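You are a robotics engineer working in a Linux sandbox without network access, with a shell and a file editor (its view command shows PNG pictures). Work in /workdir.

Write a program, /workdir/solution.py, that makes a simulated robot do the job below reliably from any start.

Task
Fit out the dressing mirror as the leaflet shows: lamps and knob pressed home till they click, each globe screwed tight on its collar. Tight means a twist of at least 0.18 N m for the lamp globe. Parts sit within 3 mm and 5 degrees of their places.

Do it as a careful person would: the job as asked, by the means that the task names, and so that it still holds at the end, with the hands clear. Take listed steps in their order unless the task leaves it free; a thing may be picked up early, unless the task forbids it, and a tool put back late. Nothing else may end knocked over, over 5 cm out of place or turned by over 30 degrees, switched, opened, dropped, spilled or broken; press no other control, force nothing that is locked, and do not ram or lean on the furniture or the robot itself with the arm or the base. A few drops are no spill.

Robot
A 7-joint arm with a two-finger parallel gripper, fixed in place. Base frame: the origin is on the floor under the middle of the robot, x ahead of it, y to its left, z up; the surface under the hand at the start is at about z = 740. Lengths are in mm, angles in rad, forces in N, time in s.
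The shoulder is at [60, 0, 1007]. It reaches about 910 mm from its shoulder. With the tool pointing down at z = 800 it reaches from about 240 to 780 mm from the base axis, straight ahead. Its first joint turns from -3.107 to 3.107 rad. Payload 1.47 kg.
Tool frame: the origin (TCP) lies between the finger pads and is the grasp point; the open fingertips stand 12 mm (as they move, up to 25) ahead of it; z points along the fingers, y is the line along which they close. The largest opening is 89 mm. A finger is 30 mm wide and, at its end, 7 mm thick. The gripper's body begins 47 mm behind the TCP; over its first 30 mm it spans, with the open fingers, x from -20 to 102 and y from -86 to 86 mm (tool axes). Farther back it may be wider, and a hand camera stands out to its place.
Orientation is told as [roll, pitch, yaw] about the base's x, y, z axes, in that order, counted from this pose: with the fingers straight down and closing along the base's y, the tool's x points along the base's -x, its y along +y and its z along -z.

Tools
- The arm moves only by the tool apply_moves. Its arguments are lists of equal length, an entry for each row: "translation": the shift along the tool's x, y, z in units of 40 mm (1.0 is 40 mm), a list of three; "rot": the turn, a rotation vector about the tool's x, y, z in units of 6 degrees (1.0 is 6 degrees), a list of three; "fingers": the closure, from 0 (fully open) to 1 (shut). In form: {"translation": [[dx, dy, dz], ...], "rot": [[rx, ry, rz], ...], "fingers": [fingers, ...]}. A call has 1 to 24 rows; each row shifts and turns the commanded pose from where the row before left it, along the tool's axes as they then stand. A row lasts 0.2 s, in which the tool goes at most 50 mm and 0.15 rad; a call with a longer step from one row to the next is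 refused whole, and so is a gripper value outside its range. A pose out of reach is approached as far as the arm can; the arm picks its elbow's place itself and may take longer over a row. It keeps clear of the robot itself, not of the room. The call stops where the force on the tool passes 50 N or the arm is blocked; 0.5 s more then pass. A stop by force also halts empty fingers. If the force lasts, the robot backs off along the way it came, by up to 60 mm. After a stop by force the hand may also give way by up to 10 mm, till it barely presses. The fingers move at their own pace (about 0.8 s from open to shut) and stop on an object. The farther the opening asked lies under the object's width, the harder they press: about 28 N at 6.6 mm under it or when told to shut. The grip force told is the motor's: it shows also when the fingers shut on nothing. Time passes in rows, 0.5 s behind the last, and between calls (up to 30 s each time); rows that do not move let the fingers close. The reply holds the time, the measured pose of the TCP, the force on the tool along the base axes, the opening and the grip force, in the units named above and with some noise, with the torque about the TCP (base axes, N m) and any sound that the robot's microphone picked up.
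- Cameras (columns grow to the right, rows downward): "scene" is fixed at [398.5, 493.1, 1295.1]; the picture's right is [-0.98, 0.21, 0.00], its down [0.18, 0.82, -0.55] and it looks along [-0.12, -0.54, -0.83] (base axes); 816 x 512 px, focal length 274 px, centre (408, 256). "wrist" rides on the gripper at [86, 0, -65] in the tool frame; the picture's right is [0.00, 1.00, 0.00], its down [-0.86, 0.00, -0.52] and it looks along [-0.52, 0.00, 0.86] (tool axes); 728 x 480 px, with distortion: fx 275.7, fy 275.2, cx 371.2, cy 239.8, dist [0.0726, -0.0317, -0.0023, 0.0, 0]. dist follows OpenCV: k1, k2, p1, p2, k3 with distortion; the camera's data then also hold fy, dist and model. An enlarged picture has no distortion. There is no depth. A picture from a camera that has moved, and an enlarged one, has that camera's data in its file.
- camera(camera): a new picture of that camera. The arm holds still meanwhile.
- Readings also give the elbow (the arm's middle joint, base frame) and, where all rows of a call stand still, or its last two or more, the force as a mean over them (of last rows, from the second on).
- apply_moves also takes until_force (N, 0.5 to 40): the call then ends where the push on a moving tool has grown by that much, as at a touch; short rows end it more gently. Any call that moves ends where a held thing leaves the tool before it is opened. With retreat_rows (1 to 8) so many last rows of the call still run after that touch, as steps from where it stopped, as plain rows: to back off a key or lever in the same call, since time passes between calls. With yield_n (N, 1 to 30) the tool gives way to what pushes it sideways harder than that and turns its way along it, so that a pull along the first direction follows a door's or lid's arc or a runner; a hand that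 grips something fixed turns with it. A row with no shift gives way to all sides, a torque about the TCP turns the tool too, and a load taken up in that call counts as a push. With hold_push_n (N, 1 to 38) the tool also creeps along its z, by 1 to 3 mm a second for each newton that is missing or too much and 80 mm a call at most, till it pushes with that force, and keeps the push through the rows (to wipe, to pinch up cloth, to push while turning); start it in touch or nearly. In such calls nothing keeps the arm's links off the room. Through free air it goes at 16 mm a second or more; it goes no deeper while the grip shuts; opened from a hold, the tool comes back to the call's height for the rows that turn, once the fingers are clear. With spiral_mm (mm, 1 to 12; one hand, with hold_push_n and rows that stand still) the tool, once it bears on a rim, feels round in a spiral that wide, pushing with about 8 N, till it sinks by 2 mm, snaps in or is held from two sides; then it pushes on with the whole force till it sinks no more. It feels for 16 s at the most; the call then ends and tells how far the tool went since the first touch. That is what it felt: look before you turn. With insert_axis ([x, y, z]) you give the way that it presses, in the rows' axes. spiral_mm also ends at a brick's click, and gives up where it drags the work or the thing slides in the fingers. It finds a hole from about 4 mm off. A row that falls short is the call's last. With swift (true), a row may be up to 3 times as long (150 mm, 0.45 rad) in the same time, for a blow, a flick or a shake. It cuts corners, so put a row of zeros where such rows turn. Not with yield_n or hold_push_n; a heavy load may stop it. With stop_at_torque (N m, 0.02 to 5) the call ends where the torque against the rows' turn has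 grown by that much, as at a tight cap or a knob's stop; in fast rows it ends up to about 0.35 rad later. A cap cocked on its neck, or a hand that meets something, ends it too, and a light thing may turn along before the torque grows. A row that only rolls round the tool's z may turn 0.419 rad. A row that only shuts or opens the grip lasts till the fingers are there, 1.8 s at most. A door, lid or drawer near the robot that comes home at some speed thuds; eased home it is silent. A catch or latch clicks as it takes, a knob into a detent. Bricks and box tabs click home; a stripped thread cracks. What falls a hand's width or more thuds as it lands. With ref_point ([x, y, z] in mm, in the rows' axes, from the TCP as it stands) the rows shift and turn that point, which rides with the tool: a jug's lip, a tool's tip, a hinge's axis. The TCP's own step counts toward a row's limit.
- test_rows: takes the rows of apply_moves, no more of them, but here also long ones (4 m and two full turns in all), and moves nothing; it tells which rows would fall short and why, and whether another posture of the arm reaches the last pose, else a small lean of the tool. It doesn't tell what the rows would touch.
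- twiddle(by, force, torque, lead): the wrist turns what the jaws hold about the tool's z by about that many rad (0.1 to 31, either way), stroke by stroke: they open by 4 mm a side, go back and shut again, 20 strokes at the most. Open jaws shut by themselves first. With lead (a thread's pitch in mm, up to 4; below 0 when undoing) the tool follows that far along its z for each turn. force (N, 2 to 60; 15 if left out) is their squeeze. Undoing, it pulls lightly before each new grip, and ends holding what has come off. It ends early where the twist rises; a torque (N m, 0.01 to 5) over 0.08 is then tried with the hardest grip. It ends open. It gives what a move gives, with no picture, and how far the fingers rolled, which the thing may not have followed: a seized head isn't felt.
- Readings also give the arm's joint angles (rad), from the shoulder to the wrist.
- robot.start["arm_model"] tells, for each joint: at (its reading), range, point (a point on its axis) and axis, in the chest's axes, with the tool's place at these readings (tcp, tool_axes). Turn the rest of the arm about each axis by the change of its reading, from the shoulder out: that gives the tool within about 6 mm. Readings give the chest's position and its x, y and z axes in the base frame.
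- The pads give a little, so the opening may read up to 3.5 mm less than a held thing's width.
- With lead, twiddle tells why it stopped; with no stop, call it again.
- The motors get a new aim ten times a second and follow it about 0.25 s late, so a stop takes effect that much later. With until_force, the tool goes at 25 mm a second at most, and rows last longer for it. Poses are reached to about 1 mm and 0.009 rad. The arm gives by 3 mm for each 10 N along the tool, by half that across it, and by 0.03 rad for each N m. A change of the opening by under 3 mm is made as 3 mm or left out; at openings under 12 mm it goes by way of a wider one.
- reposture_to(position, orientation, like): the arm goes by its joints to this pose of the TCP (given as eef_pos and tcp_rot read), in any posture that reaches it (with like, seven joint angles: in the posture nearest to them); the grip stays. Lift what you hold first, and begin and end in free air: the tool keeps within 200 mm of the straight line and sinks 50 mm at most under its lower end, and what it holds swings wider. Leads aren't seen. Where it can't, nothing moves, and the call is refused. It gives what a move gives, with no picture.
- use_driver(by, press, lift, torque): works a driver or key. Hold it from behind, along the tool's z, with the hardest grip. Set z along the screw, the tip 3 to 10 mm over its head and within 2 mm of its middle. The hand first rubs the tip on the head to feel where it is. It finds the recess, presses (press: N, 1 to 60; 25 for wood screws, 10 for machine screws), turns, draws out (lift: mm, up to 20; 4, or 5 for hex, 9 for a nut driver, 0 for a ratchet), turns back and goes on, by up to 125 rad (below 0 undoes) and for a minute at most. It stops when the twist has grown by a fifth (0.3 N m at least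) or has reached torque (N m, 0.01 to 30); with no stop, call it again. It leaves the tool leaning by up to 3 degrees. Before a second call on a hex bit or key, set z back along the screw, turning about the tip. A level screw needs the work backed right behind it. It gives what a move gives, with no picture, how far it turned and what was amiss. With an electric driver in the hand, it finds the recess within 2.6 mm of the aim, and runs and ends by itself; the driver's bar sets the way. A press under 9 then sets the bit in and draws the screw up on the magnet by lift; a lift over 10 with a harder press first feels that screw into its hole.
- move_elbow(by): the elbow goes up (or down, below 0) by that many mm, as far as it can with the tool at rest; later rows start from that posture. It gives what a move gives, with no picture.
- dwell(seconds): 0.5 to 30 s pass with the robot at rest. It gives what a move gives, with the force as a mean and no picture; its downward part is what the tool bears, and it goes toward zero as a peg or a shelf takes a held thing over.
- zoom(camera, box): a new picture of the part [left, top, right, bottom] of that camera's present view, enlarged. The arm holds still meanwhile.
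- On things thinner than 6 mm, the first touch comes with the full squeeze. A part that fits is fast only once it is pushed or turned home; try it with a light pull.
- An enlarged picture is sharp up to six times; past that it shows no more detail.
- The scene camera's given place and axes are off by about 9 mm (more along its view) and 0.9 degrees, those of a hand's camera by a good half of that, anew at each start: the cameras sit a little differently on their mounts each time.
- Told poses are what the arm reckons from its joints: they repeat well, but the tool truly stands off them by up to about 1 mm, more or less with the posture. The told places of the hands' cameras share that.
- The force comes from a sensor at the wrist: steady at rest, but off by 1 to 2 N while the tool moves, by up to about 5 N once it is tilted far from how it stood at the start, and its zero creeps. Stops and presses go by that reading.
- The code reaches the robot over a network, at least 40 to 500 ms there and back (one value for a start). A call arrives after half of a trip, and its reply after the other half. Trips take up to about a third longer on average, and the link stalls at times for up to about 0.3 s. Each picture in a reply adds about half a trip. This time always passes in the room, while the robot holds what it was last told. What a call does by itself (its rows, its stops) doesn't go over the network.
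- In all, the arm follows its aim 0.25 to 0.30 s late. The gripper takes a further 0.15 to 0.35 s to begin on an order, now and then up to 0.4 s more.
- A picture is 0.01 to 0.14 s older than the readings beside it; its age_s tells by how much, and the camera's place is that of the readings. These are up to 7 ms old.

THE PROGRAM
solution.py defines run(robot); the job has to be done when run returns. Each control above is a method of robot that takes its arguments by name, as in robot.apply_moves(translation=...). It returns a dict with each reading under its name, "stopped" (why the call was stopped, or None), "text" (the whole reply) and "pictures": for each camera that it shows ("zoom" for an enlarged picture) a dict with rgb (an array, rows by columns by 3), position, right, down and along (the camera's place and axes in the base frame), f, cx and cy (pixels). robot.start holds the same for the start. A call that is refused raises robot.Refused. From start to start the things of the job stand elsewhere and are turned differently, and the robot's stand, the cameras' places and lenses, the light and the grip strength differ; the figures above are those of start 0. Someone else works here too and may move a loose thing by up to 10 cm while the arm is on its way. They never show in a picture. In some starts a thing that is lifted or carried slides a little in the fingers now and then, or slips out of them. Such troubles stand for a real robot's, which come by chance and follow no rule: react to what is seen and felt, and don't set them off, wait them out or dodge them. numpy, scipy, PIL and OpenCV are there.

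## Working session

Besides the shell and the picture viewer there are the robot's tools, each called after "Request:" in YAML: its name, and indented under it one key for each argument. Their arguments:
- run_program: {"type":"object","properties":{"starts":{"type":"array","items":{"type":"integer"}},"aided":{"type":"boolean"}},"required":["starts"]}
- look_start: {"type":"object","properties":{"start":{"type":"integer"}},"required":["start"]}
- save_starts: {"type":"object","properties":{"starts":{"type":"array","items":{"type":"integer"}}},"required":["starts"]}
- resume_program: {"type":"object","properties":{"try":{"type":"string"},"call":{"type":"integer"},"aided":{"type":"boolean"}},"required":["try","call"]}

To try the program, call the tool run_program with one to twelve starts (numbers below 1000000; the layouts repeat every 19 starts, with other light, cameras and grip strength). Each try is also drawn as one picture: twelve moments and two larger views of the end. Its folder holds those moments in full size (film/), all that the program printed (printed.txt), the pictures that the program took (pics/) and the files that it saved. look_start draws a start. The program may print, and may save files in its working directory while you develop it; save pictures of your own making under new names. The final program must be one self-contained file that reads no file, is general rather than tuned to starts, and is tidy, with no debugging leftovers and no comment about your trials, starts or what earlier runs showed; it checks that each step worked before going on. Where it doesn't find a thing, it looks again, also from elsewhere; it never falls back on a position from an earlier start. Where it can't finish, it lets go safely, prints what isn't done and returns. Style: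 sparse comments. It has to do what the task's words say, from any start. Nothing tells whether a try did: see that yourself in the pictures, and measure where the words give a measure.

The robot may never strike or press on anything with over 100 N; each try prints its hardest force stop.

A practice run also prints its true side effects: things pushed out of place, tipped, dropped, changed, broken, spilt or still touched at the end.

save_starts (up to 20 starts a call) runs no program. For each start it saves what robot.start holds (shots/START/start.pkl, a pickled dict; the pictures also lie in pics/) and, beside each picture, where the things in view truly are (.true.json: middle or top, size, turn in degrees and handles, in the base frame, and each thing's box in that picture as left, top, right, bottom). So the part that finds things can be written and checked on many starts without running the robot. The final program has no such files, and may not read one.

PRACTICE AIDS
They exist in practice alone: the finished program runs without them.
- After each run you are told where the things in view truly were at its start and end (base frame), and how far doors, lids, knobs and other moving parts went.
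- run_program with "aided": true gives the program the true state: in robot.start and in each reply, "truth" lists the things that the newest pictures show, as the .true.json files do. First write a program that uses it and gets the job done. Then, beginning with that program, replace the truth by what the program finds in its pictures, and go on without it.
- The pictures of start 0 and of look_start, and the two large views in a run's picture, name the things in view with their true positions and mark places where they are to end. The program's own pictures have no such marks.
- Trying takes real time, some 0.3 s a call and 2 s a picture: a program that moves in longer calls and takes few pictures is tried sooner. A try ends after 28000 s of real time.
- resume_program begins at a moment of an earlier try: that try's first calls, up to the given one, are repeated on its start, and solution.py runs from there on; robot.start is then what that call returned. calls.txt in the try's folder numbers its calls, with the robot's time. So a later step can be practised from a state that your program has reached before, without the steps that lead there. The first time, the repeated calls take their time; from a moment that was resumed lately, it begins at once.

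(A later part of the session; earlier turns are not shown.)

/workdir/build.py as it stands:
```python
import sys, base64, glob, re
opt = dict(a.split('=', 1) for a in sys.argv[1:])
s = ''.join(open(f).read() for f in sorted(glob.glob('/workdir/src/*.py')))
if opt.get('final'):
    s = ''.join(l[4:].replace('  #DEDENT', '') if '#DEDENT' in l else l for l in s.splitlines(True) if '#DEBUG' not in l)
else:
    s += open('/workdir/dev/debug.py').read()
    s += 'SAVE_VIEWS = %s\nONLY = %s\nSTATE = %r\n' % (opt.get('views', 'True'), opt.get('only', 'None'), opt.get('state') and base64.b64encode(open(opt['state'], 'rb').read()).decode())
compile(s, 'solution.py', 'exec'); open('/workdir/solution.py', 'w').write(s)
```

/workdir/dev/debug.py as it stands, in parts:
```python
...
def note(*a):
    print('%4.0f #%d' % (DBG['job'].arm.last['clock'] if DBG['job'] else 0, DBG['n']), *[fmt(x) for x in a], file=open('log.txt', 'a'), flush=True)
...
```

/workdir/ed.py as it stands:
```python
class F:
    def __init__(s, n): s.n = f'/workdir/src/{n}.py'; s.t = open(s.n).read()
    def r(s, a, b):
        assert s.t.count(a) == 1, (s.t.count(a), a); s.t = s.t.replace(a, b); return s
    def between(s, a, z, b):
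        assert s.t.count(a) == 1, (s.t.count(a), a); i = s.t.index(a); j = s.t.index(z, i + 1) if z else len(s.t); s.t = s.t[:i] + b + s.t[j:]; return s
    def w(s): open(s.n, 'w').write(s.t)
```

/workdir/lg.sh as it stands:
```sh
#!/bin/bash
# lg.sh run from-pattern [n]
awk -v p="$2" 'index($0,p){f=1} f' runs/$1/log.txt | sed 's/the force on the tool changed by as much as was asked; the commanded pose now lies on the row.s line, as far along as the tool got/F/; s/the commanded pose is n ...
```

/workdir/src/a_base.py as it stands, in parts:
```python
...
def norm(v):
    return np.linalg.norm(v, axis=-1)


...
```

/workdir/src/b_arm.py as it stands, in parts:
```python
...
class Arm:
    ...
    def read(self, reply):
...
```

View /workdir/runs/041_start17/film.png

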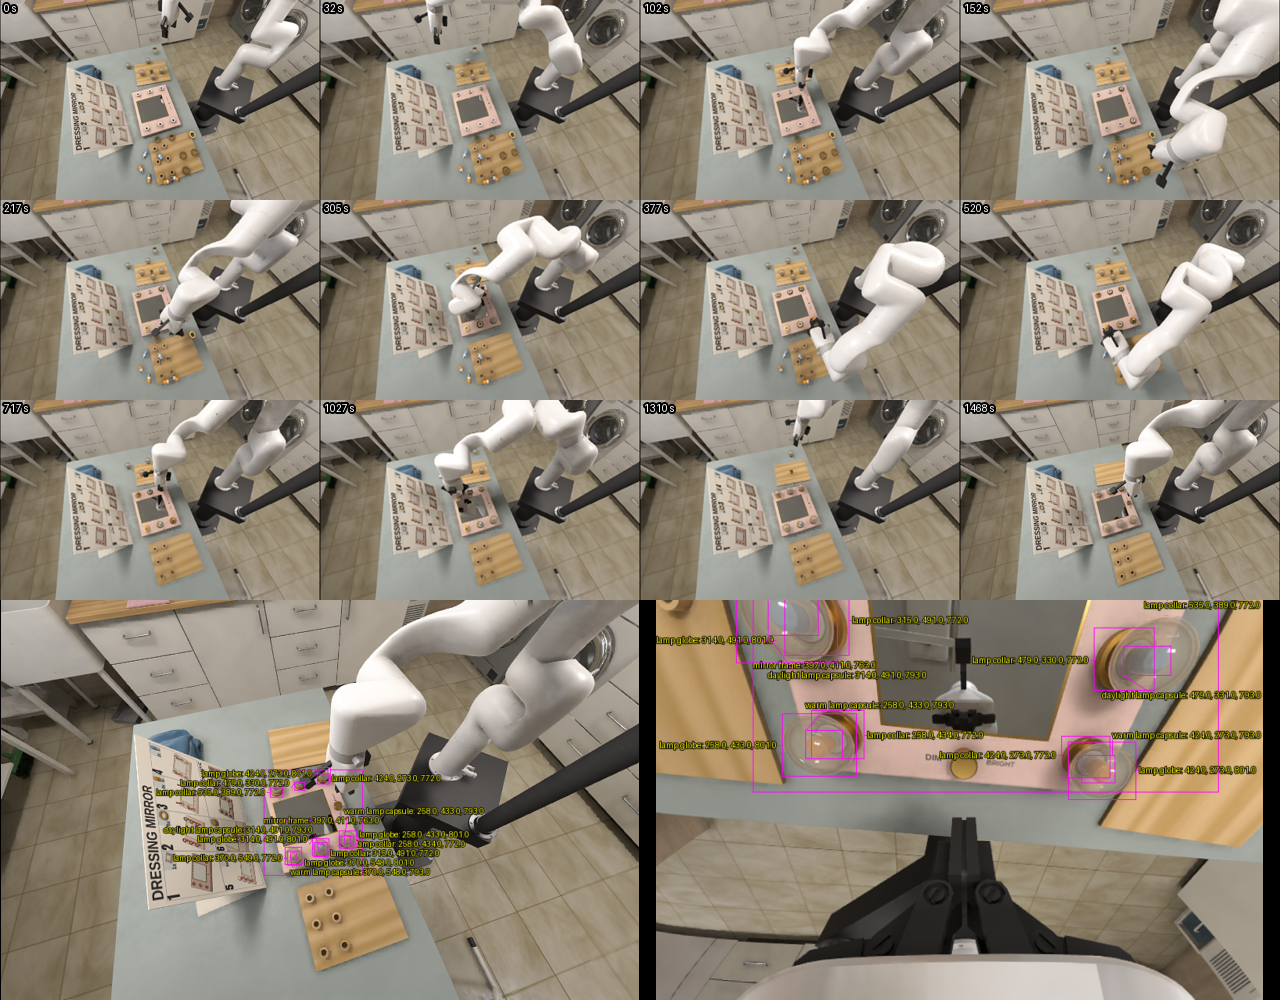

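```bash
cd /workdir && head -5 runs/041_start17/calls.txt; grep -v -E "^[0-9]+ [0-9.]+ s (apply_moves|zoom|reposture_to|twiddle|camera)$" runs/041_start17/calls.txt | head; ./lg.sh 041_start17 '===== warm 0' 45 200; cat runs/041_start17/printed.txt
```

```text
1 0.1 s camera
2 4.2 s reposture_to
3 4.3 s zoom
4 7.6 s reposture_to
5 7.7 s zoom
 275 #41 ===== warm 0 real 501
 285 #43 hover warm[127.3 688.5 755.3] t91 1.22 1.66 (([ 0.3,  0.5, -0.7]), 91)
 285 #43 grasp warm [127.3 688.5 755.3] 90.90 cost 7.71 pitch -35.00 15.99 25.99 [ 0.3  0.  28.2]
 290 #43 shut 15.50 [1.50 0.20 0.20]
 298 #44 held [-1.3 -0.2 -0.3] 56.00 55.34 0.18 [1.58 1.14 1.58 1.21]
 298 #44 seat [-0.3 -1.1 -0. ] 0.51
 304 #44 insert warm 0 room 8.27 depth 8.38 off [ 0.1 -0.1] [-0.90 -2.50 -1.00] False 
 306 #45 inspect warm 1.29 2 (np.float64(0.0), np.float64(0.0))
 315 #45   push [0. 0. 1.] [0.6 0.4 2.5] [-0.6 -0.5  3.7] 
 316 #45   push [-1.2 -0.9 -2. ] [0.3 0.4 2.4] [ 0.2 -0.3  6.7] 
 317 #45   push [-2.1 -1.8 -5. ] [0.5 0.3 2.3] [-0.6  0.1 11.2] 
 318 #45   push [-3.3 -2.4 -8. ] [-0.  -0.4  1.4] [ 0.7  1.  13.4] snap
 318 #45 press 13 snap None
 321 #45 ===== warm 1 real 564
 331 #47 hover warm[237.6 752.3 748.2] t90 1.51 1.78 (([0.6, 1.3, 0.2]), 90)
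 331 #47 grasp warm [237.6 752.3 748.2] 89.72 cost 14.67 pitch -24.72 15.99 25.99 [ 7.1 -0.  21.2]
 337 #47 shut 15.50 [-0.20 0.80 0.60]
 338 #47 REFUSED 2.80 [1.3 1.1 0.  1.  0.4 0.8 2.2] [ 1.6  0.5 -0.1  1.9 -0.5  0.8 -1.3] [[ 1.4  0.8 -0.   1.4 -0.1  0.8  0.5] [ 1.6  0.5 -0.1  1.9 -0.5  0.8 -1.3]]
 346 #48 held [0.2 0.3 0.6] -114.41 -114.17 -0.01 [1.52 1.52 0.78 0.85]
 351 #48 lay False [ 0.2 -0.  -1.1] warm[150.3 547.9 755.7] t92 -22.50
 360 #50 hover warm[149.1 548.5 755.5] t90 1.61 1.83 (([ 0.1,  1.5, -0.5]), 90)
 360 #50 grasp warm [149.1 548.5 755.5] 90.37 cost 5.62 pitch -25.00 15.99 25.99 [-2.1  0.  26.3]
 366 #50 shut 15.50 [-1.00 -0.10 0.40]
 371 #51 held [-1.  -0.4 -0.1] 65.45 65.34 -0.42 [1.72 1.72 1.16 0.94]
 371 #51 seat [ 0.2 -1.3  0. ] 0.60
 376 #51 insert warm 1 room 6.75 depth 6.62 off [-0.1  0.3] [0.70 -1.90 -0.90] False 
 378 #52 inspect warm 1.52 2 (np.float64(0.0), np.float64(0.0))
 387 #52   push [0. 0. 1.] [0.3 0.4 2.5] [ 0.1 -0.7  3.2] 
 389 #52   push [-0.5 -1.4 -2. ] [0.4 0.3 2.4] [-0.1  0.   6.4] 
 390 #52   push [-1.  -2.5 -5. ] [0.5 0.  2.3] [-0.4 -0.1 10.7] 
 391 #52   push [-1.7 -3.6 -8. ] [0.5 0.  2.2] [-1.  -0.5 15.2] 
 392 #52   push [ -2.6  -4.9 -11. ] [-0.4  0.1  1.4] [ 0.1 -1.  18.5] snap
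 392 #52 press 18 snap None
 395 #52 ===== warm 2 real 670
 405 #54 hover warm[152.1 720.3 756. ] t89 1.37 1.52
 405 #54 grasp warm [152.1 720.3 756. ] 89.44 cost 14.97 pitch 11.85 38.33 48.33 [-8.4 -0.  19.1]
 411 #54 shut 37.70 [-0.80 -0.50 2.50]
 416 #55 held [ 0.3  0.2 -0. ] -77.60 -78.15 55.35 [1.23 1.23 1.23 1.23]
 420 #55 lay False [-0.1  0.2 -0.5] warm[149.9 548.2 756. ] t88 4.50
 429 #57 hover warm[149.3 551.2 755.8] t90 1.48 1.69
 429 #57 grasp warm [149.3 551.2 755.8] 90.11 cost 4.48 pitch -25.00 15.99 25.99 [-2.2 -0.  26. ]
 435 #57 shut 16.00 [-1.00 -0.40 0.30]
 440 #58 held [-1.  -0.7  0.3] 65.18 64.93 -0.87 [1.75 1.74 0.91 0.90]
 440 #58 seat [ 0.2 -0.9 -0. ] 0.49
 446 #58 insert warm 2 room 7.09 depth 6.38 off [ 0.3 -0.1] [2.10 -0.20 0.00] False 
The mirror is fitted out.
```

```bash
cd /workdir && python3 - <<'E'
from ed import F
F('b_arm').r('''        self.last = reply  #DEBUG
''','''        self.last = reply  #DEBUG
        debug_reply(reply)  #DEBUG
''').w()
s=open('dev/debug.py').read()
s+='''def debug_reply(reply):
    import traceback
    s = str(reply.get('stopped') or ''); heard = str(reply.get('heard') or '')
    if (s and 'as much as was asked' not in s and 'torque asked' not in s) or (heard and heard != 'snap') or norm(reply['wrist_force']) > 48:
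        note('STOP', s[:150], heard, reply['eef_pos'], reply['wrist_force'], reply['width'], [f'{f.name}:{f.lineno}' for f in traceback.extract_stack()[-7:-2]])
'''
open('dev/debug.py','w').write(s)
E
python3 build.py views=True; du -sh runs; df -h . | tail -1
```

```text
4.0G	runs
/dev/vda        252G  5.6G   76G   7% /
```

Request:
run_program:
  starts: [21,25,28,31,32,35,36]
  aided: true

```text
start 21: the program ran to its end; ended at 1516 s after 599 calls; force stops 0; side effects: none; picture: runs/042_start21/film.png
truly, at the start (base frame, mm): mirror frame middle [422.0, 414.0, 763.0], turned -120.0 degrees; lamp collar middle [109.0, 639.0, 752.0], turned -56.0 degrees; lamp collar middle [175.0, 559.0, 752.0], turned -169.0 degrees; lamp collar middle [308.0, 617.0, 752.0], turned 156.0 degrees; lamp collar middle [43.0, 624.0, 749.0], turned -145.0 degrees; lamp collar middle [113.0, 523.0, 748.0], turned 139.0 degrees; lamp collar middle [247.0, 578.0, 752.0], turned -56.0 degrees; warm lamp capsule middle [296.0, 760.0, 748.0], turned 98.0 degrees; lamp globe middle [500.0, 175.0, 773.0], turned -40.0 degrees; daylight lamp capsule middle [389.0, 645.0, 748.0], turned -39.0 degrees; lamp globe middle [681.0, 255.0, 773.0], turned 16.0 degrees; warm lamp capsule middle [314.0, 676.0, 756.0], turned -64.0 degrees; lamp globe middle [568.0, 267.0, 773.0], turned -45.0 degrees; warm lamp capsule middle [231.0, 688.0, 756.0], turned -140.0 degrees; lamp globe middle [655.0, 179.0, 773.0], turned -45.0 degrees; daylight lamp capsule middle [130.0, 685.0, 756.0], turned -105.0 degrees
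truly, at the end (base frame, mm): mirror frame middle [421.0, 413.0, 763.0], turned -120.0 degrees; lamp collar middle [410.0, 553.0, 772.0], turned 129.0 degrees; lamp collar middle [548.0, 473.0, 772.0], turned 154.0 degrees; lamp collar middle [479.0, 513.0, 772.0], turned -109.0 degrees; lamp collar middle [433.0, 273.0, 772.0], turned -36.0 degrees; lamp collar middle [295.0, 353.0, 772.0], turned 109.0 degrees; lamp collar middle [364.0, 313.0, 772.0], turned -66.0 degrees; lamp globe middle [433.0, 273.0, 801.0], turned -118.0 degrees; daylight lamp capsule middle [479.0, 513.0, 793.0], turned -108.0 degrees; warm lamp capsule middle [548.0, 473.0, 793.0], turned -105.0 degrees; lamp globe middle [410.0, 552.0, 801.0], turned 165.0 degrees; warm lamp capsule middle [410.0, 552.0, 793.0], turned 154.0 degrees; lamp globe middle [548.0, 473.0, 801.0], turned -135.0 degrees; daylight lamp capsule middle [364.0, 313.0, 793.0], turned -78.0 degrees; lamp globe middle [364.0, 313.0, 801.0], turned 65.0 degrees; warm lamp capsule middle [433.0, 273.0, 793.0], turned 96.0 degrees
Trying again: the collar does not show under the hand
The mirror is fitted out.

start 25: the program ran to its end; ended at 1606 s after 634 calls; force stops 0; side effects: none; picture: runs/042_start25/film.png
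truly, at the start (base frame, mm): mirror frame middle [445.0, 389.0, 763.0], turned -43.0 degrees; lamp collar middle [194.0, 555.0, 752.0], turned -16.0 degrees; lamp collar middle [148.0, 508.0, 752.0], turned 21.0 degrees; lamp collar middle [264.0, 493.0, 752.0], turned 122.0 degrees; lamp collar middle [91.0, 534.0, 752.0], turned -41.0 degrees; lamp collar middle [156.0, 676.0, 749.0], turned 22.0 degrees; lamp collar middle [222.0, 434.0, 752.0], turned 46.0 degrees; warm lamp capsule middle [263.0, 696.0, 748.0], turned 50.0 degrees; lamp globe middle [486.0, 96.0, 773.0], turned 92.0 degrees; daylight lamp capsule middle [301.0, 730.0, 748.0], turned -57.0 degrees; lamp globe middle [569.0, 20.0, 773.0], turned -118.0 degrees; warm lamp capsule middle [388.0, 624.0, 748.0], turned 93.0 degrees; lamp globe middle [560.0, 175.0, 773.0], turned -35.0 degrees; warm lamp capsule middle [244.0, 603.0, 756.0], turned -124.0 degrees; lamp globe middle [773.0, 45.0, 764.0], turned -136.0 degrees; daylight lamp capsule middle [197.0, 721.0, 751.0], turned 90.0 degrees
truly, at the end (base frame, mm): mirror frame middle [444.0, 389.0, 763.0], turned -42.0 degrees; lamp collar middle [584.0, 370.0, 772.0], turned 164.0 degrees; lamp collar middle [414.0, 525.0, 772.0], turned 151.0 degrees; lamp collar middle [306.0, 407.0, 772.0], turned 28.0 degrees; lamp collar middle [359.0, 466.0, 772.0], turned 127.0 degrees; lamp collar middle [475.0, 252.0, 772.0], turned 92.0 degrees; lamp collar middle [529.0, 311.0, 772.0], turned 46.0 degrees; warm lamp capsule middle [413.0, 525.0, 793.0], turned 156.0 degrees; lamp globe middle [529.0, 311.0, 801.0], turned 174.0 degrees; daylight lamp capsule middle [359.0, 466.0, 793.0], turned 125.0 degrees; lamp globe middle [583.0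, 370.0, 801.0], turned -113.0 degrees; warm lamp capsule middle [305.0, 407.0, 793.0], turned 110.0 degrees; lamp globe middle [305.0, 407.0, 801.0], turned 94.0 degrees; warm lamp capsule middle [583.0, 370.0, 793.0], turned 146.0 degrees; lamp globe middle [359.0, 466.0, 801.0], turned 78.0 degrees; daylight lamp capsule middle [529.0, 311.0, 793.0], turned -147.0 degrees
The mirror is fitted out.

start 28: the program ran to its end; ended at 1581 s after 548 calls; force stops 0; side effects: none; picture: runs/042_start28/film.png
truly, at the start (base frame, mm): mirror frame middle [382.0, 409.0, 763.0], turned 43.0 degrees; lamp collar middle [97.0, 685.0, 749.0], turned -94.0 degrees; lamp collar middle [148.0, 580.0, 752.0], turned -45.0 degrees; lamp collar middle [197.0, 532.0, 752.0], turned -45.0 degrees; lamp collar middle [33.0, 608.0, 752.0], turned 38.0 degrees; lamp collar middle [64.0, 516.0, 750.0], turned 169.0 degrees; lamp collar middle [140.0, 429.0, 749.0], turned 150.0 degrees; warm lamp capsule middle [257.0, 746.0, 748.0], turned -2.0 degrees; lamp globe middle [447.0, 175.0, 773.0], turned 162.0 degrees; daylight lamp capsule middle [210.0, 765.0, 748.0], turned 144.0 degrees; lamp globe middle [519.0, 49.0, 773.0], turned -64.0 degrees; warm lamp capsule middle [316.0, 652.0, 748.0], turned -42.0 degrees; lamp globe middle [532.0, 214.0, 773.0], turned -58.0 degrees; warm lamp capsule middle [86.0, 574.0, 756.0], turned -28.0 degrees; lamp globe middle [597.0, 108.0, 773.0], turned -58.0 degrees; daylight lamp capsule middle [240.0, 608.0, 756.0], turned -62.0 degrees
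truly, at the end (base frame, mm): mirror frame middle [382.0, 409.0, 763.0], turned 43.0 degrees; lamp collar middle [465.0, 488.0, 772.0], turned 88.0 degrees; lamp collar middle [352.0, 272.0, 772.0], turned 115.0 degrees; lamp collar middle [410.0, 547.0, 772.0], turned -15.0 degrees; lamp collar middle [244.0, 389.0, 772.0], turned 140.0 degrees; lamp collar middle [298.0, 331.0, 772.0], turned 97.0 degrees; lamp collar middle [521.0, 429.0, 772.0], turned -15.0 degrees; warm lamp capsule middle [243.0, 389.0, 793.0], turned 40.0 degrees; lamp globe middle [466.0, 488.0, 801.0], turned 163.0 degrees; daylight lamp capsule middle [466.0, 488.0, 793.0], turned -146.0 degrees; lamp globe middle [298.0, 331.0, 801.0], turned -39.0 degrees; warm lamp capsule middle [353.0, 272.0, 793.0], turned 3.0 degrees; lamp globe middle [243.0, 389.0, 801.0], turned 72.0 degrees; warm lamp capsule middle [520.0, 430.0, 793.0], turned 168.0 degrees; lamp globe middle [520.0, 430.0, 801.0], turned 169.0 degrees; daylight lamp capsule middle [298.0, 331.0, 793.0], turned -10.0 degrees
The mirror is fitted out.

start 31: the program ran to its end; ended at 1853 s after 690 calls; force stops 0; side effects: none; picture: runs/042_start31/film.png
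truly, at the start (base frame, mm): mirror frame middle [465.0, 402.0, 763.0], turned -38.0 degrees; lamp collar middle [171.0, 628.0, 752.0], turned -45.0 degrees; lamp collar middle [219.0, 580.0, 752.0], turned -45.0 degrees; lamp collar middle [185.0, 707.0, 749.0], turned 73.0 degrees; lamp collar middle [123.0, 580.0, 752.0], turned -45.0 degrees; lamp collar middle [171.0, 532.0, 752.0], turned -45.0 degrees; lamp collar middle [219.0, 484.0, 752.0], turned -45.0 degrees; warm lamp capsule middle [406.0, 682.0, 748.0], turned -79.0 degrees; lamp globe middle [518.0, 158.0, 773.0], turned -49.0 degrees; daylight lamp capsule middle [304.0, 725.0, 751.0], turned 90.0 degrees; lamp globe middle [633.0, 86.0, 773.0], turned -45.0 degrees; warm lamp capsule middle [290.0, 775.0, 748.0], turned -116.0 degrees; lamp globe middle [603.0, 231.0, 773.0], turned -45.0 degrees; warm lamp capsule middle [360.0, 531.0, 748.0], turned -54.0 degrees; lamp globe middle [691.0, 144.0, 773.0], turned -45.0 degrees; daylight lamp capsule middle [356.0, 598.0, 756.0], turned 93.0 degrees
truly, at the end (base frame, mm): mirror frame middle [464.0, 402.0, 763.0], turned -38.0 degrees; lamp collar middle [324.0, 409.0, 772.0], turned -25.0 degrees; lamp collar middle [604.0, 394.0, 772.0], turned -135.0 degrees; lamp collar middle [373.0, 473.0, 772.0], turned -101.0 degrees; lamp collar middle [555.0, 331.0, 772.0], turned -164.0 degrees; lamp collar middle [505.0, 268.0, 772.0], turned -100.0 degrees; lamp collar middle [423.0, 536.0, 772.0], turned 55.0 degrees; warm lamp capsule middle [604.0, 394.0, 793.0], turned 79.0 degrees; lamp globe middle [324.0, 410.0, 801.0], turned 22.0 degrees; daylight lamp capsule middle [554.0, 331.0, 793.0], turned 169.0 degrees; lamp globe middle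 [554.0, 331.0, 801.0], turned 134.0 degrees; warm lamp capsule middle [324.0, 410.0, 793.0], turned 166.0 degrees; lamp globe middle [604.0, 394.0, 801.0], turned 68.0 degrees; warm lamp capsule middle [423.0, 535.0, 793.0], turned -41.0 degrees; lamp globe middle [505.0, 268.0, 801.0], turned -11.0 degrees; daylight lamp capsule middle [373.0, 473.0, 793.0], turned 125.0 degrees
Trying again: the collar does not show under the hand
Trying again: the collar is not where it was
Trying again: the warm does not show under the hand
Trying again: the globe is not where it was
The mirror is fitted out.

start 32: the program ran to its end; ended at 1520 s after 589 calls; force stops 0; side effects: none; picture: runs/042_start32/film.png
truly, at the start (base frame, mm): mirror frame middle [444.0, 461.0, 763.0], turned -46.0 degrees; lamp collar middle [132.0, 719.0, 749.0], turned 25.0 degrees; lamp collar middle [184.0, 615.0, 752.0], turned -45.0 degrees; lamp collar middle [232.0, 567.0, 752.0], turned -45.0 degrees; lamp collar middle [100.0, 641.0, 752.0], turned -121.0 degrees; lamp collar middle [127.0, 549.0, 752.0], turned -135.0 degrees; lamp collar middle [182.0, 492.0, 752.0], turned 105.0 degrees; warm lamp capsule middle [221.0, 782.0, 756.0], turned -78.0 degrees; lamp globe middle [560.0, 159.0, 773.0], turned -114.0 degrees; daylight lamp capsule middle [362.0, 623.0, 748.0], turned -136.0 degrees; lamp globe middle [619.0, 101.0, 773.0], turned -84.0 degrees; warm lamp capsule middle [350.0, 699.0, 748.0], turned 126.0 degrees; lamp globe middle [541.0, 248.0, 773.0], turned -39.0 degrees; warm lamp capsule middle [247.0, 671.0, 756.0], turned -148.0 degrees; lamp globe middle [609.0, 207.0, 773.0], turned -135.0 degrees; daylight lamp capsule middle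 [290.0, 555.0, 751.0], turned -103.0 degrees
truly, at the end (base frame, mm): mirror frame middle [444.0, 461.0, 763.0], turned -46.0 degrees; lamp collar middle [364.0, 543.0, 772.0], turned -152.0 degrees; lamp collar middle [524.0, 379.0, 772.0], turned -35.0 degrees; lamp collar middle [421.0, 599.0, 772.0], turned -70.0 degrees; lamp collar middle [467.0, 322.0, 772.0], turned 0.0 degrees; lamp collar middle [306.0, 487.0, 772.0], turned 86.0 degrees; lamp collar middle [582.0, 435.0, 772.0], turned -44.0 degrees; warm lamp capsule middle [581.0, 434.0, 793.0], turned 102.0 degrees; lamp globe middle [364.0, 543.0, 801.0], turned 2.0 degrees; daylight lamp capsule middle [524.0, 378.0, 793.0], turned 74.0 degrees; lamp globe middle [524.0, 378.0, 801.0], turned -16.0 degrees; warm lamp capsule middle [306.0, 487.0, 793.0], turned 140.0 degrees; lamp globe middle [467.0, 323.0, 801.0], turned -15.0 degrees; warm lamp capsule middle [467.0, 323.0, 793.0], turned -176.0 degrees; lamp globe middle [581.0, 434.0, 801.0], turned -104.0 degrees; daylight lamp capsule middle [364.0, 543.0, 793.0], turned 170.0 degrees
The mirror is fitted out.

start 35: the program ran to its end; ended at 1663 s after 707 calls; force stops 0; side effects: none; picture: runs/042_start35/film.png
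truly, at the start (base frame, mm): mirror frame middle [361.0, 453.0, 763.0], turned -45.0 degrees; lamp collar middle [166.0, 702.0, 752.0], turned 122.0 degrees; lamp collar middle [113.0, 615.0, 752.0], turned -45.0 degrees; lamp collar middle [173.0, 598.0, 752.0], turned 40.0 degrees; lamp collar middle [-9.0, 617.0, 752.0], turned -163.0 degrees; lamp collar middle [65.0, 567.0, 752.0], turned -45.0 degrees; lamp collar middle [109.0, 529.0, 752.0], turned 156.0 degrees; warm lamp capsule middle [316.0, 661.0, 748.0], turned 103.0 degrees; lamp globe middle [425.0, 192.0, 773.0], turned -66.0 degrees; daylight lamp capsule middle [263.0, 741.0, 748.0], turned -161.0 degrees; lamp globe middle [482.0, 123.0, 773.0], turned 47.0 degrees; warm lamp capsule middle [159.0, 798.0, 748.0], turned -54.0 degrees; lamp globe middle [512.0, 236.0, 773.0], turned 123.0 degrees; warm lamp capsule middle [246.0, 572.0, 748.0], turned 101.0 degrees; lamp globe middle [738.0, 156.0, 765.0], turned 55.0 degrees; daylight lamp capsule middle [131.0, 737.0, 756.0], turned -140.0 degrees
truly, at the end (base frame, mm): mirror frame middle [360.0, 452.0, 763.0], turned -45.0 degrees; lamp collar middle [279.0, 533.0, 772.0], turned 137.0 degrees; lamp collar middle [498.0, 428.0, 772.0], turned -100.0 degrees; lamp collar middle [443.0, 371.0, 772.0], turned 140.0 degrees; lamp collar middle [385.0, 314.0, 772.0], turned 22.0 degrees; lamp collar middle [222.0, 477.0, 772.0], turned -36.0 degrees; lamp collar middle [336.0, 590.0, 772.0], turned 81.0 degrees; warm lamp capsule middle [223.0, 477.0, 793.0], turned 115.0 degrees; lamp globe middle [335.0, 590.0, 801.0], turned -67.0 degrees; daylight lamp capsule middle [279.0, 533.0, 793.0], turned 156.0 degrees; lamp globe middle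 [442.0, 371.0, 801.0], turned -38.0 degrees; warm lamp capsule middle [498.0, 428.0, 793.0], turned 79.0 degrees; lamp globe middle [498.0, 428.0, 801.0], turned 160.0 degrees; warm lamp capsule middle [335.0, 590.0, 793.0], turned -4.0 degrees; lamp globe middle [279.0, 533.0, 801.0], turned 113.0 degrees; daylight lamp capsule middle [442.0, 371.0, 793.0], turned 104.0 degrees
Trying again: the globe is not where it was
The mirror is fitted out.

start 36: the program ran to its end; ended at 1744 s after 743 calls; force stops 3, the hardest at 50 N; side effects: none; picture: runs/042_start36/film.png
truly, at the start (base frame, mm): mirror frame middle [397.0, 411.0, 763.0], turned -44.0 degrees; lamp collar middle [223.0, 520.0, 752.0], turned -47.0 degrees; lamp collar middle [88.0, 632.0, 752.0], turned 131.0 degrees; lamp collar middle [289.0, 569.0, 750.0], turned -135.0 degrees; lamp collar middle [128.0, 575.0, 752.0], turned 44.0 degrees; lamp collar middle [79.0, 530.0, 752.0], turned 45.0 degrees; lamp collar middle [126.0, 450.0, 750.0], turned 86.0 degrees; warm lamp capsule middle [294.0, 737.0, 748.0], turned 151.0 degrees; lamp globe middle [497.0, 130.0, 773.0], turned 64.0 degrees; daylight lamp capsule middle [312.0, 669.0, 748.0], turned 4.0 degrees; lamp globe middle [645.0, -30.0, 764.0], turned -23.0 degrees; warm lamp capsule middle [237.0, 751.0, 748.0], turned -155.0 degrees; lamp globe middle [524.0, 209.0, 773.0], turned -49.0 degrees; warm lamp capsule middle [127.0, 688.0, 756.0], turned -84.0 degrees; lamp globe middle [637.0, 94.0, 773.0], turned 141.0 degrees; daylight lamp capsule middle [238.0, 638.0, 756.0], turned -114.0 degrees
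truly, at the end (base frame, mm): mirror frame middle [396.0, 411.0, 763.0], turned -44.0 degrees; lamp collar middle [423.0, 273.0, 772.0], turned 122.0 degrees; lamp collar middle [370.0, 549.0, 772.0], turned -59.0 degrees; lamp collar middle [315.0, 490.0, 772.0], turned 62.0 degrees; lamp collar middle [258.0, 433.0, 772.0], turned 154.0 degrees; lamp collar middle [535.0, 389.0, 772.0], turned 25.0 degrees; lamp collar middle [479.0, 331.0, 772.0], turned -10.0 degrees; warm lamp capsule middle [370.0, 548.0, 793.0], turned -108.0 degrees; lamp globe middle [479.0, 331.0, 801.0], turned 26.0 degrees; daylight lamp capsule middle [479.0, 331.0, 793.0], turned 78.0 degrees; lamp globe middle [314.0, 491.0, 801.0], turned -24.0 degrees; warm lamp capsule middle [535.0, 388.0, 793.0], turned 10.0 degrees; lamp globe middle [423.0, 273.0, 801.0], turned -168.0 degrees; warm lamp capsule middle [423.0, 273.0, 793.0], turned 111.0 degrees; lamp globe middle [535.0, 388.0, 801.0], turned 137.0 degrees; daylight lamp capsule middle [314.0, 491.0, 793.0], turned 137.0 degrees
Trying again: the warm does not show under the hand
Trying again: the globe is not where it was
Trying again: the globe is not where it was
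The mirror is fitted out.
```

```bash
cd /workdir; grep -H STOP runs/042_*/log.txt | cut -c1-420; ./sm.sh 042_start31 042_start35 042_start36 | cut -c1-260
```

```text
runs/042_start36/log.txt: 258 #36 STOP stopped in row 17: the force on the tool passed its limit at 50 N (the readings are from after the stop); the commanded pose is now the measured one  [480.10 329.80 793.00] [-1.00 0.50 -0.10] 38.80 [run:1641 install:1603 place:1591 insert:1489 move:181]
runs/042_start36/log.txt: 259 #36 STOP stopped in row 1: the force on the tool passed its limit at 50 N (the readings are from after the stop); the commanded pose is now the measured one  [480.20 329.80 793.30] [-0.70 0.40 0.70] 38.50 [place:1591 insert:1498 check_hold:1383 grip:190 move:181]
runs/042_start36/log.txt: 260 #36 STOP stopped in row 1: the force on the tool passed its limit at 50 N (the readings are from after the stop); the commanded pose is now the measured one  [479.20 329.20 792.40] [-0.80 0.10 -0.10] 49.70 [install:1605 secure:1571 let_go:1409 grip:190 move:181]
runs/042_start36/log.txt: 675 #78 STOP stopped in row 1: the held thing left the tool; the commanded pose is now the measured one  [238.60 640.70 776.00] [-0.40 0.50 -0.90] 15.70 [place:1588 pick:1372 grasp:1349 grip:190 move:181]
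##### 042_start31

63s #17 collar0: !!#19 the collar does not show under the hand!! g(t0 c2 p0) s.56 ins18/18 i1.11@-1
150s #23 collar1: g(t0 c2 p0) s.61 ins18/18 i0.92@-2
192s #27 collar2: g(t0 c2 p0) s.59 ins18/18 i1.13@0
230s #31 collar3: g(t0 c2 p0) s.59 ins3/18* WB18 i1.25@0
278s #35 collar4: g(t0 c2 p0) s.61 ins18/18 i1.06@0
315s #39 collar5: gone-collar !!#41 the collar is not where it was!! g(t0 c9 p-25) s.63 ins18/18 i0.93@0
384s #47 warm0: g(t90 c14 p0) lay g(t90 c5 p-25) s.60 ins6/7 i1.56@2 P16
474s #54 warm1: g(t90 c15 p25) lay g(t90 c5 p-25) s.59 ins8/8 i1.75@1 P30
558s #61 warm2: g(t90 c15 p-25) lay gone-warm g(t90 c5 p-25) s.58 ins8/8 i1.77@0 P30
660s #68 warm3: !!#70 the warm does not show under the hand!! g(t90 c15 p12) lay g(t90 c5 p-25) s.63 ins8/8 i1.64@2 P26
768s #78 daylight4: g(t103 c14 p-25) lay g(t90 c5 p-25) s.65 ins6/7 i1.67@2 P21
853s #85 daylight5: g(t89 c16 p-0) lay g(t90 c4 p-25) s.61 ins8/7 i1.57@1 P22
947s #92 globe0: g(t1 c0 p0) s.60 ins4/10* tw18.86 i0.86@-1
1061s #96 globe1: g(t1 c0 p0) s.57 ins4/10* tw18.81 i1.00@0
1175s #100 globe2: g(t1 c0 p0) s.60 ins4/10* tw18.5 tw0.349 i0.94@-1
1301s #104 globe3: g(t1 c0 p0) s.56 ins4/10* tw16.58 tw2.199 i0.92@0
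1423s #108 globe4: g(t1 c0 p0) s.54 ins4/10* tw18.90 i0.97@0
1539s #112 globe5: gone-globe g(t80 c14 p50) lay* gone-globe !!#116 the globe is not where it was!! frame g(t77 c24 p-12) lay g(t78 c13 p-25) lay g(t1 c0 p0) s.58 ins4/10* tw17.45 tw1.466 i0.90@0
1793s #130 knob6: g(t24 c2 p12) s.43 ins11/11 i1.08@1 P26
1851 #134 end real 2418
##### 042_start35

53s #17 collar0: g(t1 c3 p-1) s.60 ins18/18 i0.95@-2
116s #21 collar1: g(t1 c2 p1) s.54 ins18/18 i0.89@-1
152s #25 collar2: g(t0 c3 p0) s.50 ins18/18 i1.09@-1
186s #29 collar3: g(t1 c3 p0) s.54 ins18/18 i1.15@-1
218s #33 collar4: g(t0 c3 p-0) s.54 ins18/18 i1.14@-1
252s #37 collar5: g(t1 c5 p1) s.55 ins18/18 i0.98@-1
284s #41 warm0: g(t90 c14 p-25) s.60 ins6/7 i1.71@0 P29
334s #45 warm1: g(t90 c12 p0) lay g(t90 c5 p-25) s.61 ins3/8* WB8 i1.52@1 P25
411s #52 warm2: g(t88 c16 p38) lay gone-warm g(t90 c5 p-25) s.56 ins7/7 i1.65@1 P27
490s #59 warm3: g(t89 c23 p-0) lay g(t90 c6 p-25) s.58 ins8/8 i1.67@2 P26
563s #66 daylight4: g(t90 c15 p12) REF REF lay g(t90 c6 p-25) s.52 ins6/6 i1.63@2 P23
640s #73 daylight5: g(t90 c16 p-25) lay g(t90 c5 p-25) s.61 ins7/7 i1.52@2 P22
708s #80 globe0: g(t1 c0 p0) s.59 ins4/10* tw18.32 i0.86@-2
812s #84 globe1: g(t0 c0 p0) s.63 ins4/10* tw18.81 i0.91@0
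918s #88 globe2: g(t1 c0 p0) s.60 ins4/10* tw17.10 tw1.449 i0.96@0
1032s #92 globe3: g(t1 c0 p0) s.58 ins4/10* tw18.85 tw0.017 i0.90@0
1150s #96 globe4: g(t180 c26 p-35) lay gone-globe !!#100 the globe is not where it was!! gone-globe frame gone-globe gone-globe gone-globe g(t1 c0 p0) s.60 ins4/10* tw18.83 i0.92@-2
1364s #118 globe5: frame frame REF REF REF g(t78 c13 p-25) lay g(t1 c0 p0) s.60 ins4/10* tw17.10 tw1.484 i0.90@-1
1616s #146 knob6: g(t1 c2 p-0) s.52 ins11/11 i1.06@-1 P28
1662 #150 end real 2392
##### 042_start36

54s #17 collar0: g(t0 c2 p-0) s.56 ins17/18 i1.06@0
117s #21 collar1: g(t1 c2 p0) s.50 ins18/18 i1.18@0
158s #25 collar2: g(t1 c3 p0) s.57 ins18/18 i0.94@-2
192s #29 collar3: g(t1 c3 p1) s.53 ins18/18 i1.10@-1
226s #33 collar4: g(t18 c3 p18) s.49 STOP ins17/17* STOP STOP i1.17@1
261s #37 collar5: g(t19 c3 p19) s.53 ins18/18 i1.15@0
294s #41 warm0: g(t91 c6 p-35) s.54 ins8/8 i1.44@3 P34
346s #45 warm1: g(t90 c15 p12) lay g(t90 c6 p-25) s.61 ins7/7 i1.38@2 P17
415s #52 warm2: g(t90 c15 p-25) REF lay g(t90 c5 p-25) s.60 ins6/7 i1.75@2 P28
495s #59 warm3: !!#61 the warm does not show under the hand!! gone-warm g(t90 c17 p50) lay g(t90 c5 p-25) s.62 ins8/8 i1.61@2 P29
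584s #69 daylight4: g(t90 c13 p0) lay g(t90 c5 p-25) s.60 ins8/8 i1.46@2 P29
659s #76 daylight5: g(t89 c19 p-1) STOP lay g(t90 c5 p-25) s.61 ins8/8 i1.47@2 P25
738s #84 globe0: g(t1 c0 p0) s.57 ins4/10* tw17.10 tw1.955 i0.85@-1
860s #88 globe1: g(t0 c0 p0) s.57 ins4/10* tw18.86 i0.85@0
968s #92 globe2: g(t1 c0 p0) s.58 ins4/10* tw18.5 i1.03@0
1075s #96 globe3: g(t1 c0 p-12) s.57 ins4/10* tw18.69 i0.90@0
1184s #100 globe4: g(t1 c0 p0) s.55 ins4/10* tw18.85 tw0.017 i0.89@0
1299s #104 globe5: g(t158 c25 p-25) lay gone-globe !!#108 the globe is not where it was!! frame frame gone-globe !!#132 the globe is not where it was!! frame gone-globe gone-knob gone-knob gone-knob frame g(t78 c13 p-25) lay g(t1 c0 p0) s.56 ins4/10* tw18.58 i
1694s #162 knob6: g(t1 c2 p0) s.53 ins11/11 i1.05@0 P28
1743 #166 end real 2873
```

```bash
cd /workdir && ./lg.sh 042_start36 '===== collar 4' 14 230; echo; ./lg.sh 042_start36 '===== globe 5' 45 230
```

```text
 226 #33 ===== collar 4 real 569
 237 #35 hover collar[126.4 450.2 749.8] t18 1.02 1.05 (([ 0.4,  0.2, -0.2]), 17)
 237 #35 grasp collar [126.4 450.2 749.8] 17.54 cost 2.72 pitch 17.54 39.69 49.69 [-1.7 -0.  21.5]
 244 #35 shut 38.80 [-0.60 0.40 0.30]
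 249 #36 held [-0.4 -0.6 -0.6] 0.28 0.84 -0.16 [0.88 0.88 0.63 0.41]
 249 #36 seat [-0.1 -0.1  0.1] 0.49
 258 #36 STOP stopped in row 17: the force on the tool passed its limit at 50 N (the readings are from after the stop);   [480.10 329.80 793.00] [-1.00 0.50 -0.10] 38.80 [run:1641 install:1603 place:1591 insert:1489 move:181]
 258 #36 insert collar 4 room 17.18 depth 17.07 off [0.1 0.3] [-1.00 0.50 -0.10] True 
 259 #36 STOP stopped in row 1: the force on the tool passed its limit at 50 N (the readings are from after the stop);   [480.20 329.80 793.30] [-0.70 0.40 0.70] 38.50 [place:1591 insert:1498 check_hold:1383 grip:190 move:181]
 260 #36 STOP stopped in row 1: the force on the tool passed its limit at 50 N (the readings are from after the stop);   [479.20 329.20 792.40] [-0.80 0.10 -0.10] 49.70 [install:1605 secure:1571 let_go:1409 grip:190 move:181]
 261 #37 inspect collar 1.17 1 (np.float64(0.7), np.float64(0.7))
 261 #37 ===== collar 5 real 624
 272 #39 hover collar[289.7 569.8 750.2] t19 1.03 1.02 (([0.7, 0.8, 0.2]), 18)
 272 #39 grasp collar [289.7 569.8 750.2] 18.69 cost 2.61 pitch 18.69 39.77 49.77 [ 1.3 -0.  21.9]

1299 #104 ===== globe 5 real 2266
1307 #106 hover globe[645.7 -29.6 763.5] t158 1.32 1.10 (([ 0.7,  0.4, -0.5]), 159)
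1307 #106 grasp globe [645.7 -29.6 763.5] 158.19 cost 24.68 pitch -25.00 46.52 56.52 [-0.   0.  14.6]
1314 #106 shut 45.80 [-0.30 0.20 0.60]
1322 #107 held [-1.4 -0.5 -0. ] 133.28 133.42 0.49 [0.92 0.91 0.89 0.73]
1327 #107 lay False [-0.5 -0.7 -0.6] globe[659.6   9.3 763.1] t79 55.00
1334 #108 gone globe [659.6   9.3 763.1] 0.59
1334 #108 TROUBLE the globe is not where it was
1334 #108   at [590.1   8.9 905.8] 56.70 None 
1348 #112 frame [397.  411.7 768. ] 45.86 [-3.1  2.1 -0.3  0.3 -0.1 -1.  -0.4] 9 [0.2 0.6 1.1]
1406 #124 frame [396.8 411.7 768. ] 45.84 [-3.1  2.1 -0.3  0.3 -0.1 -1.  -0.4] 10 [0.5 0.7 1.3]
1432 #131 stock + globe(662,10,763 t77 0.88) knob(-72,813,753 t95 0.82) knob(0,886,753 t99 0.79) knob(11,465,753 t91 0.73) -
1450 #132 gone globe [662.7  10.4 763.5] 0.61
1450 #132 TROUBLE the globe is not where it was
1450 #132   at [593.2   9.6 905.7] 56.70 None 
1455 #134 stock + globe(662,10,763 t76 0.69) -
1464 #136 frame [396.8 411.4 768. ] 45.82 [-3.1  2.1 -0.3  0.3 -0.1 -1.  -0.4] 9 [0.3 0.3 1.2]
1487 #146 gone globe [662.4  10.2 763.2] 0.52
1487 #146 gone knob [-72.4 813.8 753.6] 0.16
1487 #146 gone knob [  0.3 886.5 753.7] 0.06
1487 #146 gone knob [ 11.8 465.5 753.2] 0.17
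1524 #148 frame [397.  411.6 768. ] 45.87 [-3.1  2.1 -0.3  0.3 -0.1 -1.  -0.4] 8 [0.2 0.2 0.3]
1549 #155 stock + globe(662,10,763 t77 0.89) knob(-72,813,753 t95 0.84) knob(-11,875,753 t79 0.77) knob(11,464,753 t91 0.75) -
1570 #157 hover globe[662.5  10.1 762.6] t78 1.24 1.48 (([ 0.5,  0.1, -0.4]), 78)
1570 #157 grasp globe [662.5  10.1 762.6] 77.89 cost 12.56 pitch -25.00 46.52 56.52 [-0.5 -0.  13.7]
1576 #157 shut 46.90 [0.80 0.70 -1.10]
1581 #158 held [-0.5 -0.7 -1. ] 53.08 53.46 -0.71 [1.35 1.35 0.85 0.91]
1585 #158 lay False [ 0.4  0.3 -0.4] globe[660.4  10.4 765.4] t0 53.46
1597 #160 hover globe[660.2  10.3 765.1] t1 1.29 1.41 (([0.2, 0.3, 0.1]), 0)
1597 #160 grasp globe [660.2  10.3 765.1] 0.93 cost 0.19 pitch 0.00 46.41 56.41 [-0.5 -0.  13.1]
1604 #160 shut 45.80 [-0.10 0.40 1.70]
1608 #161 held [ 0.3  0.  -0.6] -0.92 -1.17 -0.38 [1.07 1.07 0.58 0.59]
1608 #161 seat [-0.6 -0.   0. ] 0.56
1614 #161 insert globe 5 room 10.00 depth 3.82 off [-0.1 -0.3] [0.70 0.40 -0.10] True 
1692 #161 twiddle [-0.5  0.2 13.4] 67.50 {'stopped': 'the twist at the wrist rose to the torque asked for', 'fingers rolled': 18.588, 'strokes': 8} 
1694 #162 inspect globe 0.85 -1 (np.float64(0.0), np.float64(0.0))
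1694 #162 ===== knob 6 real 2804
1704 #164 hover knob[565.3 167.3 757. ] t1 1.22 1.15
1704 #164 grasp knob [565.3 167.3 757. ] 0.52 cost 1.55 pitch 0.04 26.00 36.00 [-0.5 -0.  17.5]
1710 #164 shut 25.50 [0.50 0.30 -0.50]
1715 #165 held [-0.8 -0.   0.1] 0.19 0.49 -0.32 [0.99 0.99 0.80 0.68]
1715 #165 seat [-0.1 -0.1 -0. ] 0.53
1722 #165 insert knob 6 room 11.00 depth 11.22 off [-0.2 -0.4] [0.40 0.60 -0.70] False 
1724 #166 inspect knob 1.05 0 (np.float64(0.7), np.float64(0.7))
1732 #166   push [0. 0. 1.] [0.5 0.1 0.9] [ 0.2 -0.1  0.4] 
```

```bash
cd /workdir && ./lg.sh 042_start35 '===== globe 4' 42 210; echo; ./lg.sh 042_start31 '===== globe 5' 28 210
```

```text
1150 #96 ===== globe 4 real 1606
1158 #98 hover globe[737.3 156.9 763.5] t180 1.61 1.30 (([-0.7,  0.9, -1.5]), 180)
1158 #98 grasp globe [737.3 156.9 763.5] 179.62 cost 26.33 pitch -35.00 46.53 56.53 [-0.6 -0.  14.5]
1165 #98 shut 47.20 [1.10 0.30 0.10]
1173 #99 held [-1.9  0.2  0.3] 144.78 146.20 -0.43 [0.81 0.74 0.22 0.29]
1177 #99 lay False [ 0.  -0.5 -0.6] globe[626.   57.5 763.2] t83 62.50
1184 #100 gone globe [626.   57.5 763.2] 0.03
1184 #100 TROUBLE the globe is not where it was
1184 #100   at [557.2  50.2 905.5] 57.80 None 
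1189 #102 gone globe [482.3 123.4 771.5] 0.67
1189 #102 stock + globe(603,62,763 t79 0.70) globe(482,123,773 t0 0.70) -
1202 #104 frame [359.9 453.1 768. ] 45.02 [-1.6 -3.   5.8  1.4 -0.3  0.2 -0.7] 7 [0.4 0.5 0.8]
1224 #114 gone globe [603.6  62.7 763.3] 0.51
1224 #114 gone globe [482.  124.  773.7] 0.67
1224 #114 stock + globe(482,124,772 t78 0.80) -
1256 #115 gone globe [482.5 124.1 772. ] 0.62
1256 #115 stock + globe(482,123,773 t0 1.26) -
1262 #116 hover globe[481.9 123.8 773.7] t1 1.46 1.68 (([-0.1,  0.8,  0.7]), 0)
1262 #116 grasp globe [481.9 123.8 773.7] 1.05 cost 0.27 pitch 0.00 46.44 56.44 [-0.5 -0.  13.1]
1268 #116 shut 47.20 [-0.40 0.20 0.10]
1276 #117 held [ 0.7 -0.3  0.4] -1.28 -1.33 -0.20 [1.33 1.33 0.90 0.54]
1276 #117 seat [-0.3 -0.  -0. ] 0.60
1282 #117 insert globe 4 room 10.00 depth 4.15 off [ 0.  -0.4] [-0.20 0.40 0.10] True 
1362 #117 twiddle [ 0.1 -0.2 13.9] 69.60 {'stopped': 'the twist at the wrist rose to the torque asked for', 'fingers rolled': 18.832, 'strokes': 8} 
1364 #118 inspect globe 0.92 -2 (np.float64(0.0), np.float64(0.0))
1364 #118 ===== globe 5 real 1925
1369 #120 frame [360.  453.4 768. ] 45.00 [-1.6 -3.   5.8  1.4 -0.3  0.2 -0.7] 6 [0.4 0.5 0.8]
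1423 #132 frame [359.9 453.3 768. ] 45.04 [-1.6 -3.   5.8  1.4 -0.3  0.2 -0.7] 6 [0.2 0.5 0.6]
1433 #134 REFUSED 2.80 [ 1.4  0.1  0.3  2.  -0.2  0.9  0.6] [ 2.   1.  -0.1  1.  -0.6  0.7  1. ] [[ 2.   1.  -0.1  1.  -0.6  0.7  1. ]]
1433 #134 REFUSED 1.20 [ 1.4  0.1  0.3  2.  -0.2  0.9  0.6] [ 2.   1.  -0.1  1.  -0.6  0.7  1. ] [[ 2.   1.  -0.1  1.  -0.6  0.7  1. ]]
1434 #134 REFUSED 1.20 [ 1.4 -0.1  0.3  2.2 -0.1  0.9  0.6] [ 2.1  1.  -0.4  1.  -0.3  0.6  0.9] [[ 2.1  1.  -0.4  1.  -0.3  0.6  0.9]]
1454 #139 stock + globe(603,62,763 t76 0.84) -
1479 #141 hover globe[603.3  62.8 762.9] t78 1.31 1.60 (([-0.7, -0.2, -0.1]), 78)
1479 #141 grasp globe [603.3  62.8 762.9] 77.95 cost 12.56 pitch -25.00 46.44 56.44 [-0.6 -0.  13.4]
1485 #141 shut 46.50 [-1.30 0.70 -0.40]
1493 #142 held [0.6 0.1 0.7] 52.97 53.07 -0.54 [1.16 1.16 0.81 0.73]
1497 #142 lay False [-0.1 -0.3  0.3] globe[539.9 193.7 774.1] t0 53.06
1511 #144 hover globe[540.6 193.6 773.1] t1 1.19 1.16 (([-0.4,  0.6,  0.1]), 0)
1511 #144 grasp globe [540.6 193.6 773.1] 0.66 cost 0.45 pitch 0.00 46.47 56.47 [-0.5  0.  13.1]
1517 #144 shut 47.20 [-1.00 0.50 -0.50]
1522 #145 held [ 0.9 -0.1 -0.7] -0.68 -1.25 0.04 [1.25 1.25 0.73 0.61]
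1522 #145 seat [-0.4 -0.1 -0. ] 0.60

1539 #112 ===== globe 5 real 2005
1543 #113 gone globe [854.2  89.  764. ] 0.59
1543 #113 stock + globe(854,89,763 t77 0.72) -
1550 #114 hover globe[854.4  89.2 763.5] t80 0.72 0.70
1550 #114 grasp globe [854.4  89.2 763.5] 79.55 cost 14.43 pitch 50.00 46.46 56.46 [ 0.7  0.1 13.9]
1559 #114 shut 46.40 [1.60 0.10 0.50]
1565 #115 held [ 0.3  0.6 -0.9] -29.41 -31.83 -5.94 [0.70 0.32 0.16 0.71]
1572 #115 lay True [-0.5  0.2  3.8] globe[599.5 170.2 777.6] t0 -31.64
1579 #116 gone globe [599.5 170.2 777.6] 0.02
1579 #116 TROUBLE the globe is not where it was
1579 #116   at [533.5 148.6 919.5] 56.60 None 
1588 #118 frame [464.3 401.3 768. ] 51.81 [-4.  -2.3 12.3  1.4 -0.2 -0.5 -0.4] 10 [0.2 0.4 0.8]
1596 #120 stock + globe(423,221,763 t78 0.93) -
1605 #121 stock + globe(423,221,763 t77 1.30) - globe[423.6 221.7 763.6] t79
1611 #122 hover globe[423.7 221.5 763.2] t77 1.35 1.42
1611 #122 grasp globe [423.7 221.5 763.2] 77.24 cost 24.45 pitch -12.00 46.48 56.48 [ 0.1 -0.  12.8]
1619 #122 shut 47.10 [0.30 0.60 0.50]
1629 #123 held [-0.9  0.4  0.4] -89.22 -89.82 -0.23 [1.50 1.50 0.65 0.62]
1635 #123 lay False [-0.   0.4 -0.6] globe[600.  170.4 771.2] t78 -11.50
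1648 #125 hover globe[600.5 171.3 771.2] t78 1.45 1.58
1648 #125 grasp globe [600.5 171.3 771.2] 78.08 cost 12.56 pitch -25.00 46.46 56.46 [ 0.1 -0.  15. ]
1655 #125 shut 46.70 [-0.20 1.30 2.90]
1663 #126 held [-0.6  0.4 -0.3] 52.98 52.60 0.50 [1.25 1.25 0.95 0.99]
1669 #126 lay False [ 0.8 -0.4 -0.1] globe[600.7 169.6 773.7] t0 52.59
1683 #128 hover globe[600.4 169.3 773.4] t1 1.45 1.48
1683 #128 grasp globe [600.4 169.3 773.4] 0.75 cost 0.19 pitch 0.00 46.44 56.44 [-0.5 -0.  13.1]
1691 #128 shut 46.70 [0.50 0.80 0.70]
1696 #129 held [-0.9 -0.   0. ] -0.75 -1.08 0.34 [1.31 1.31 0.67 0.64]
```

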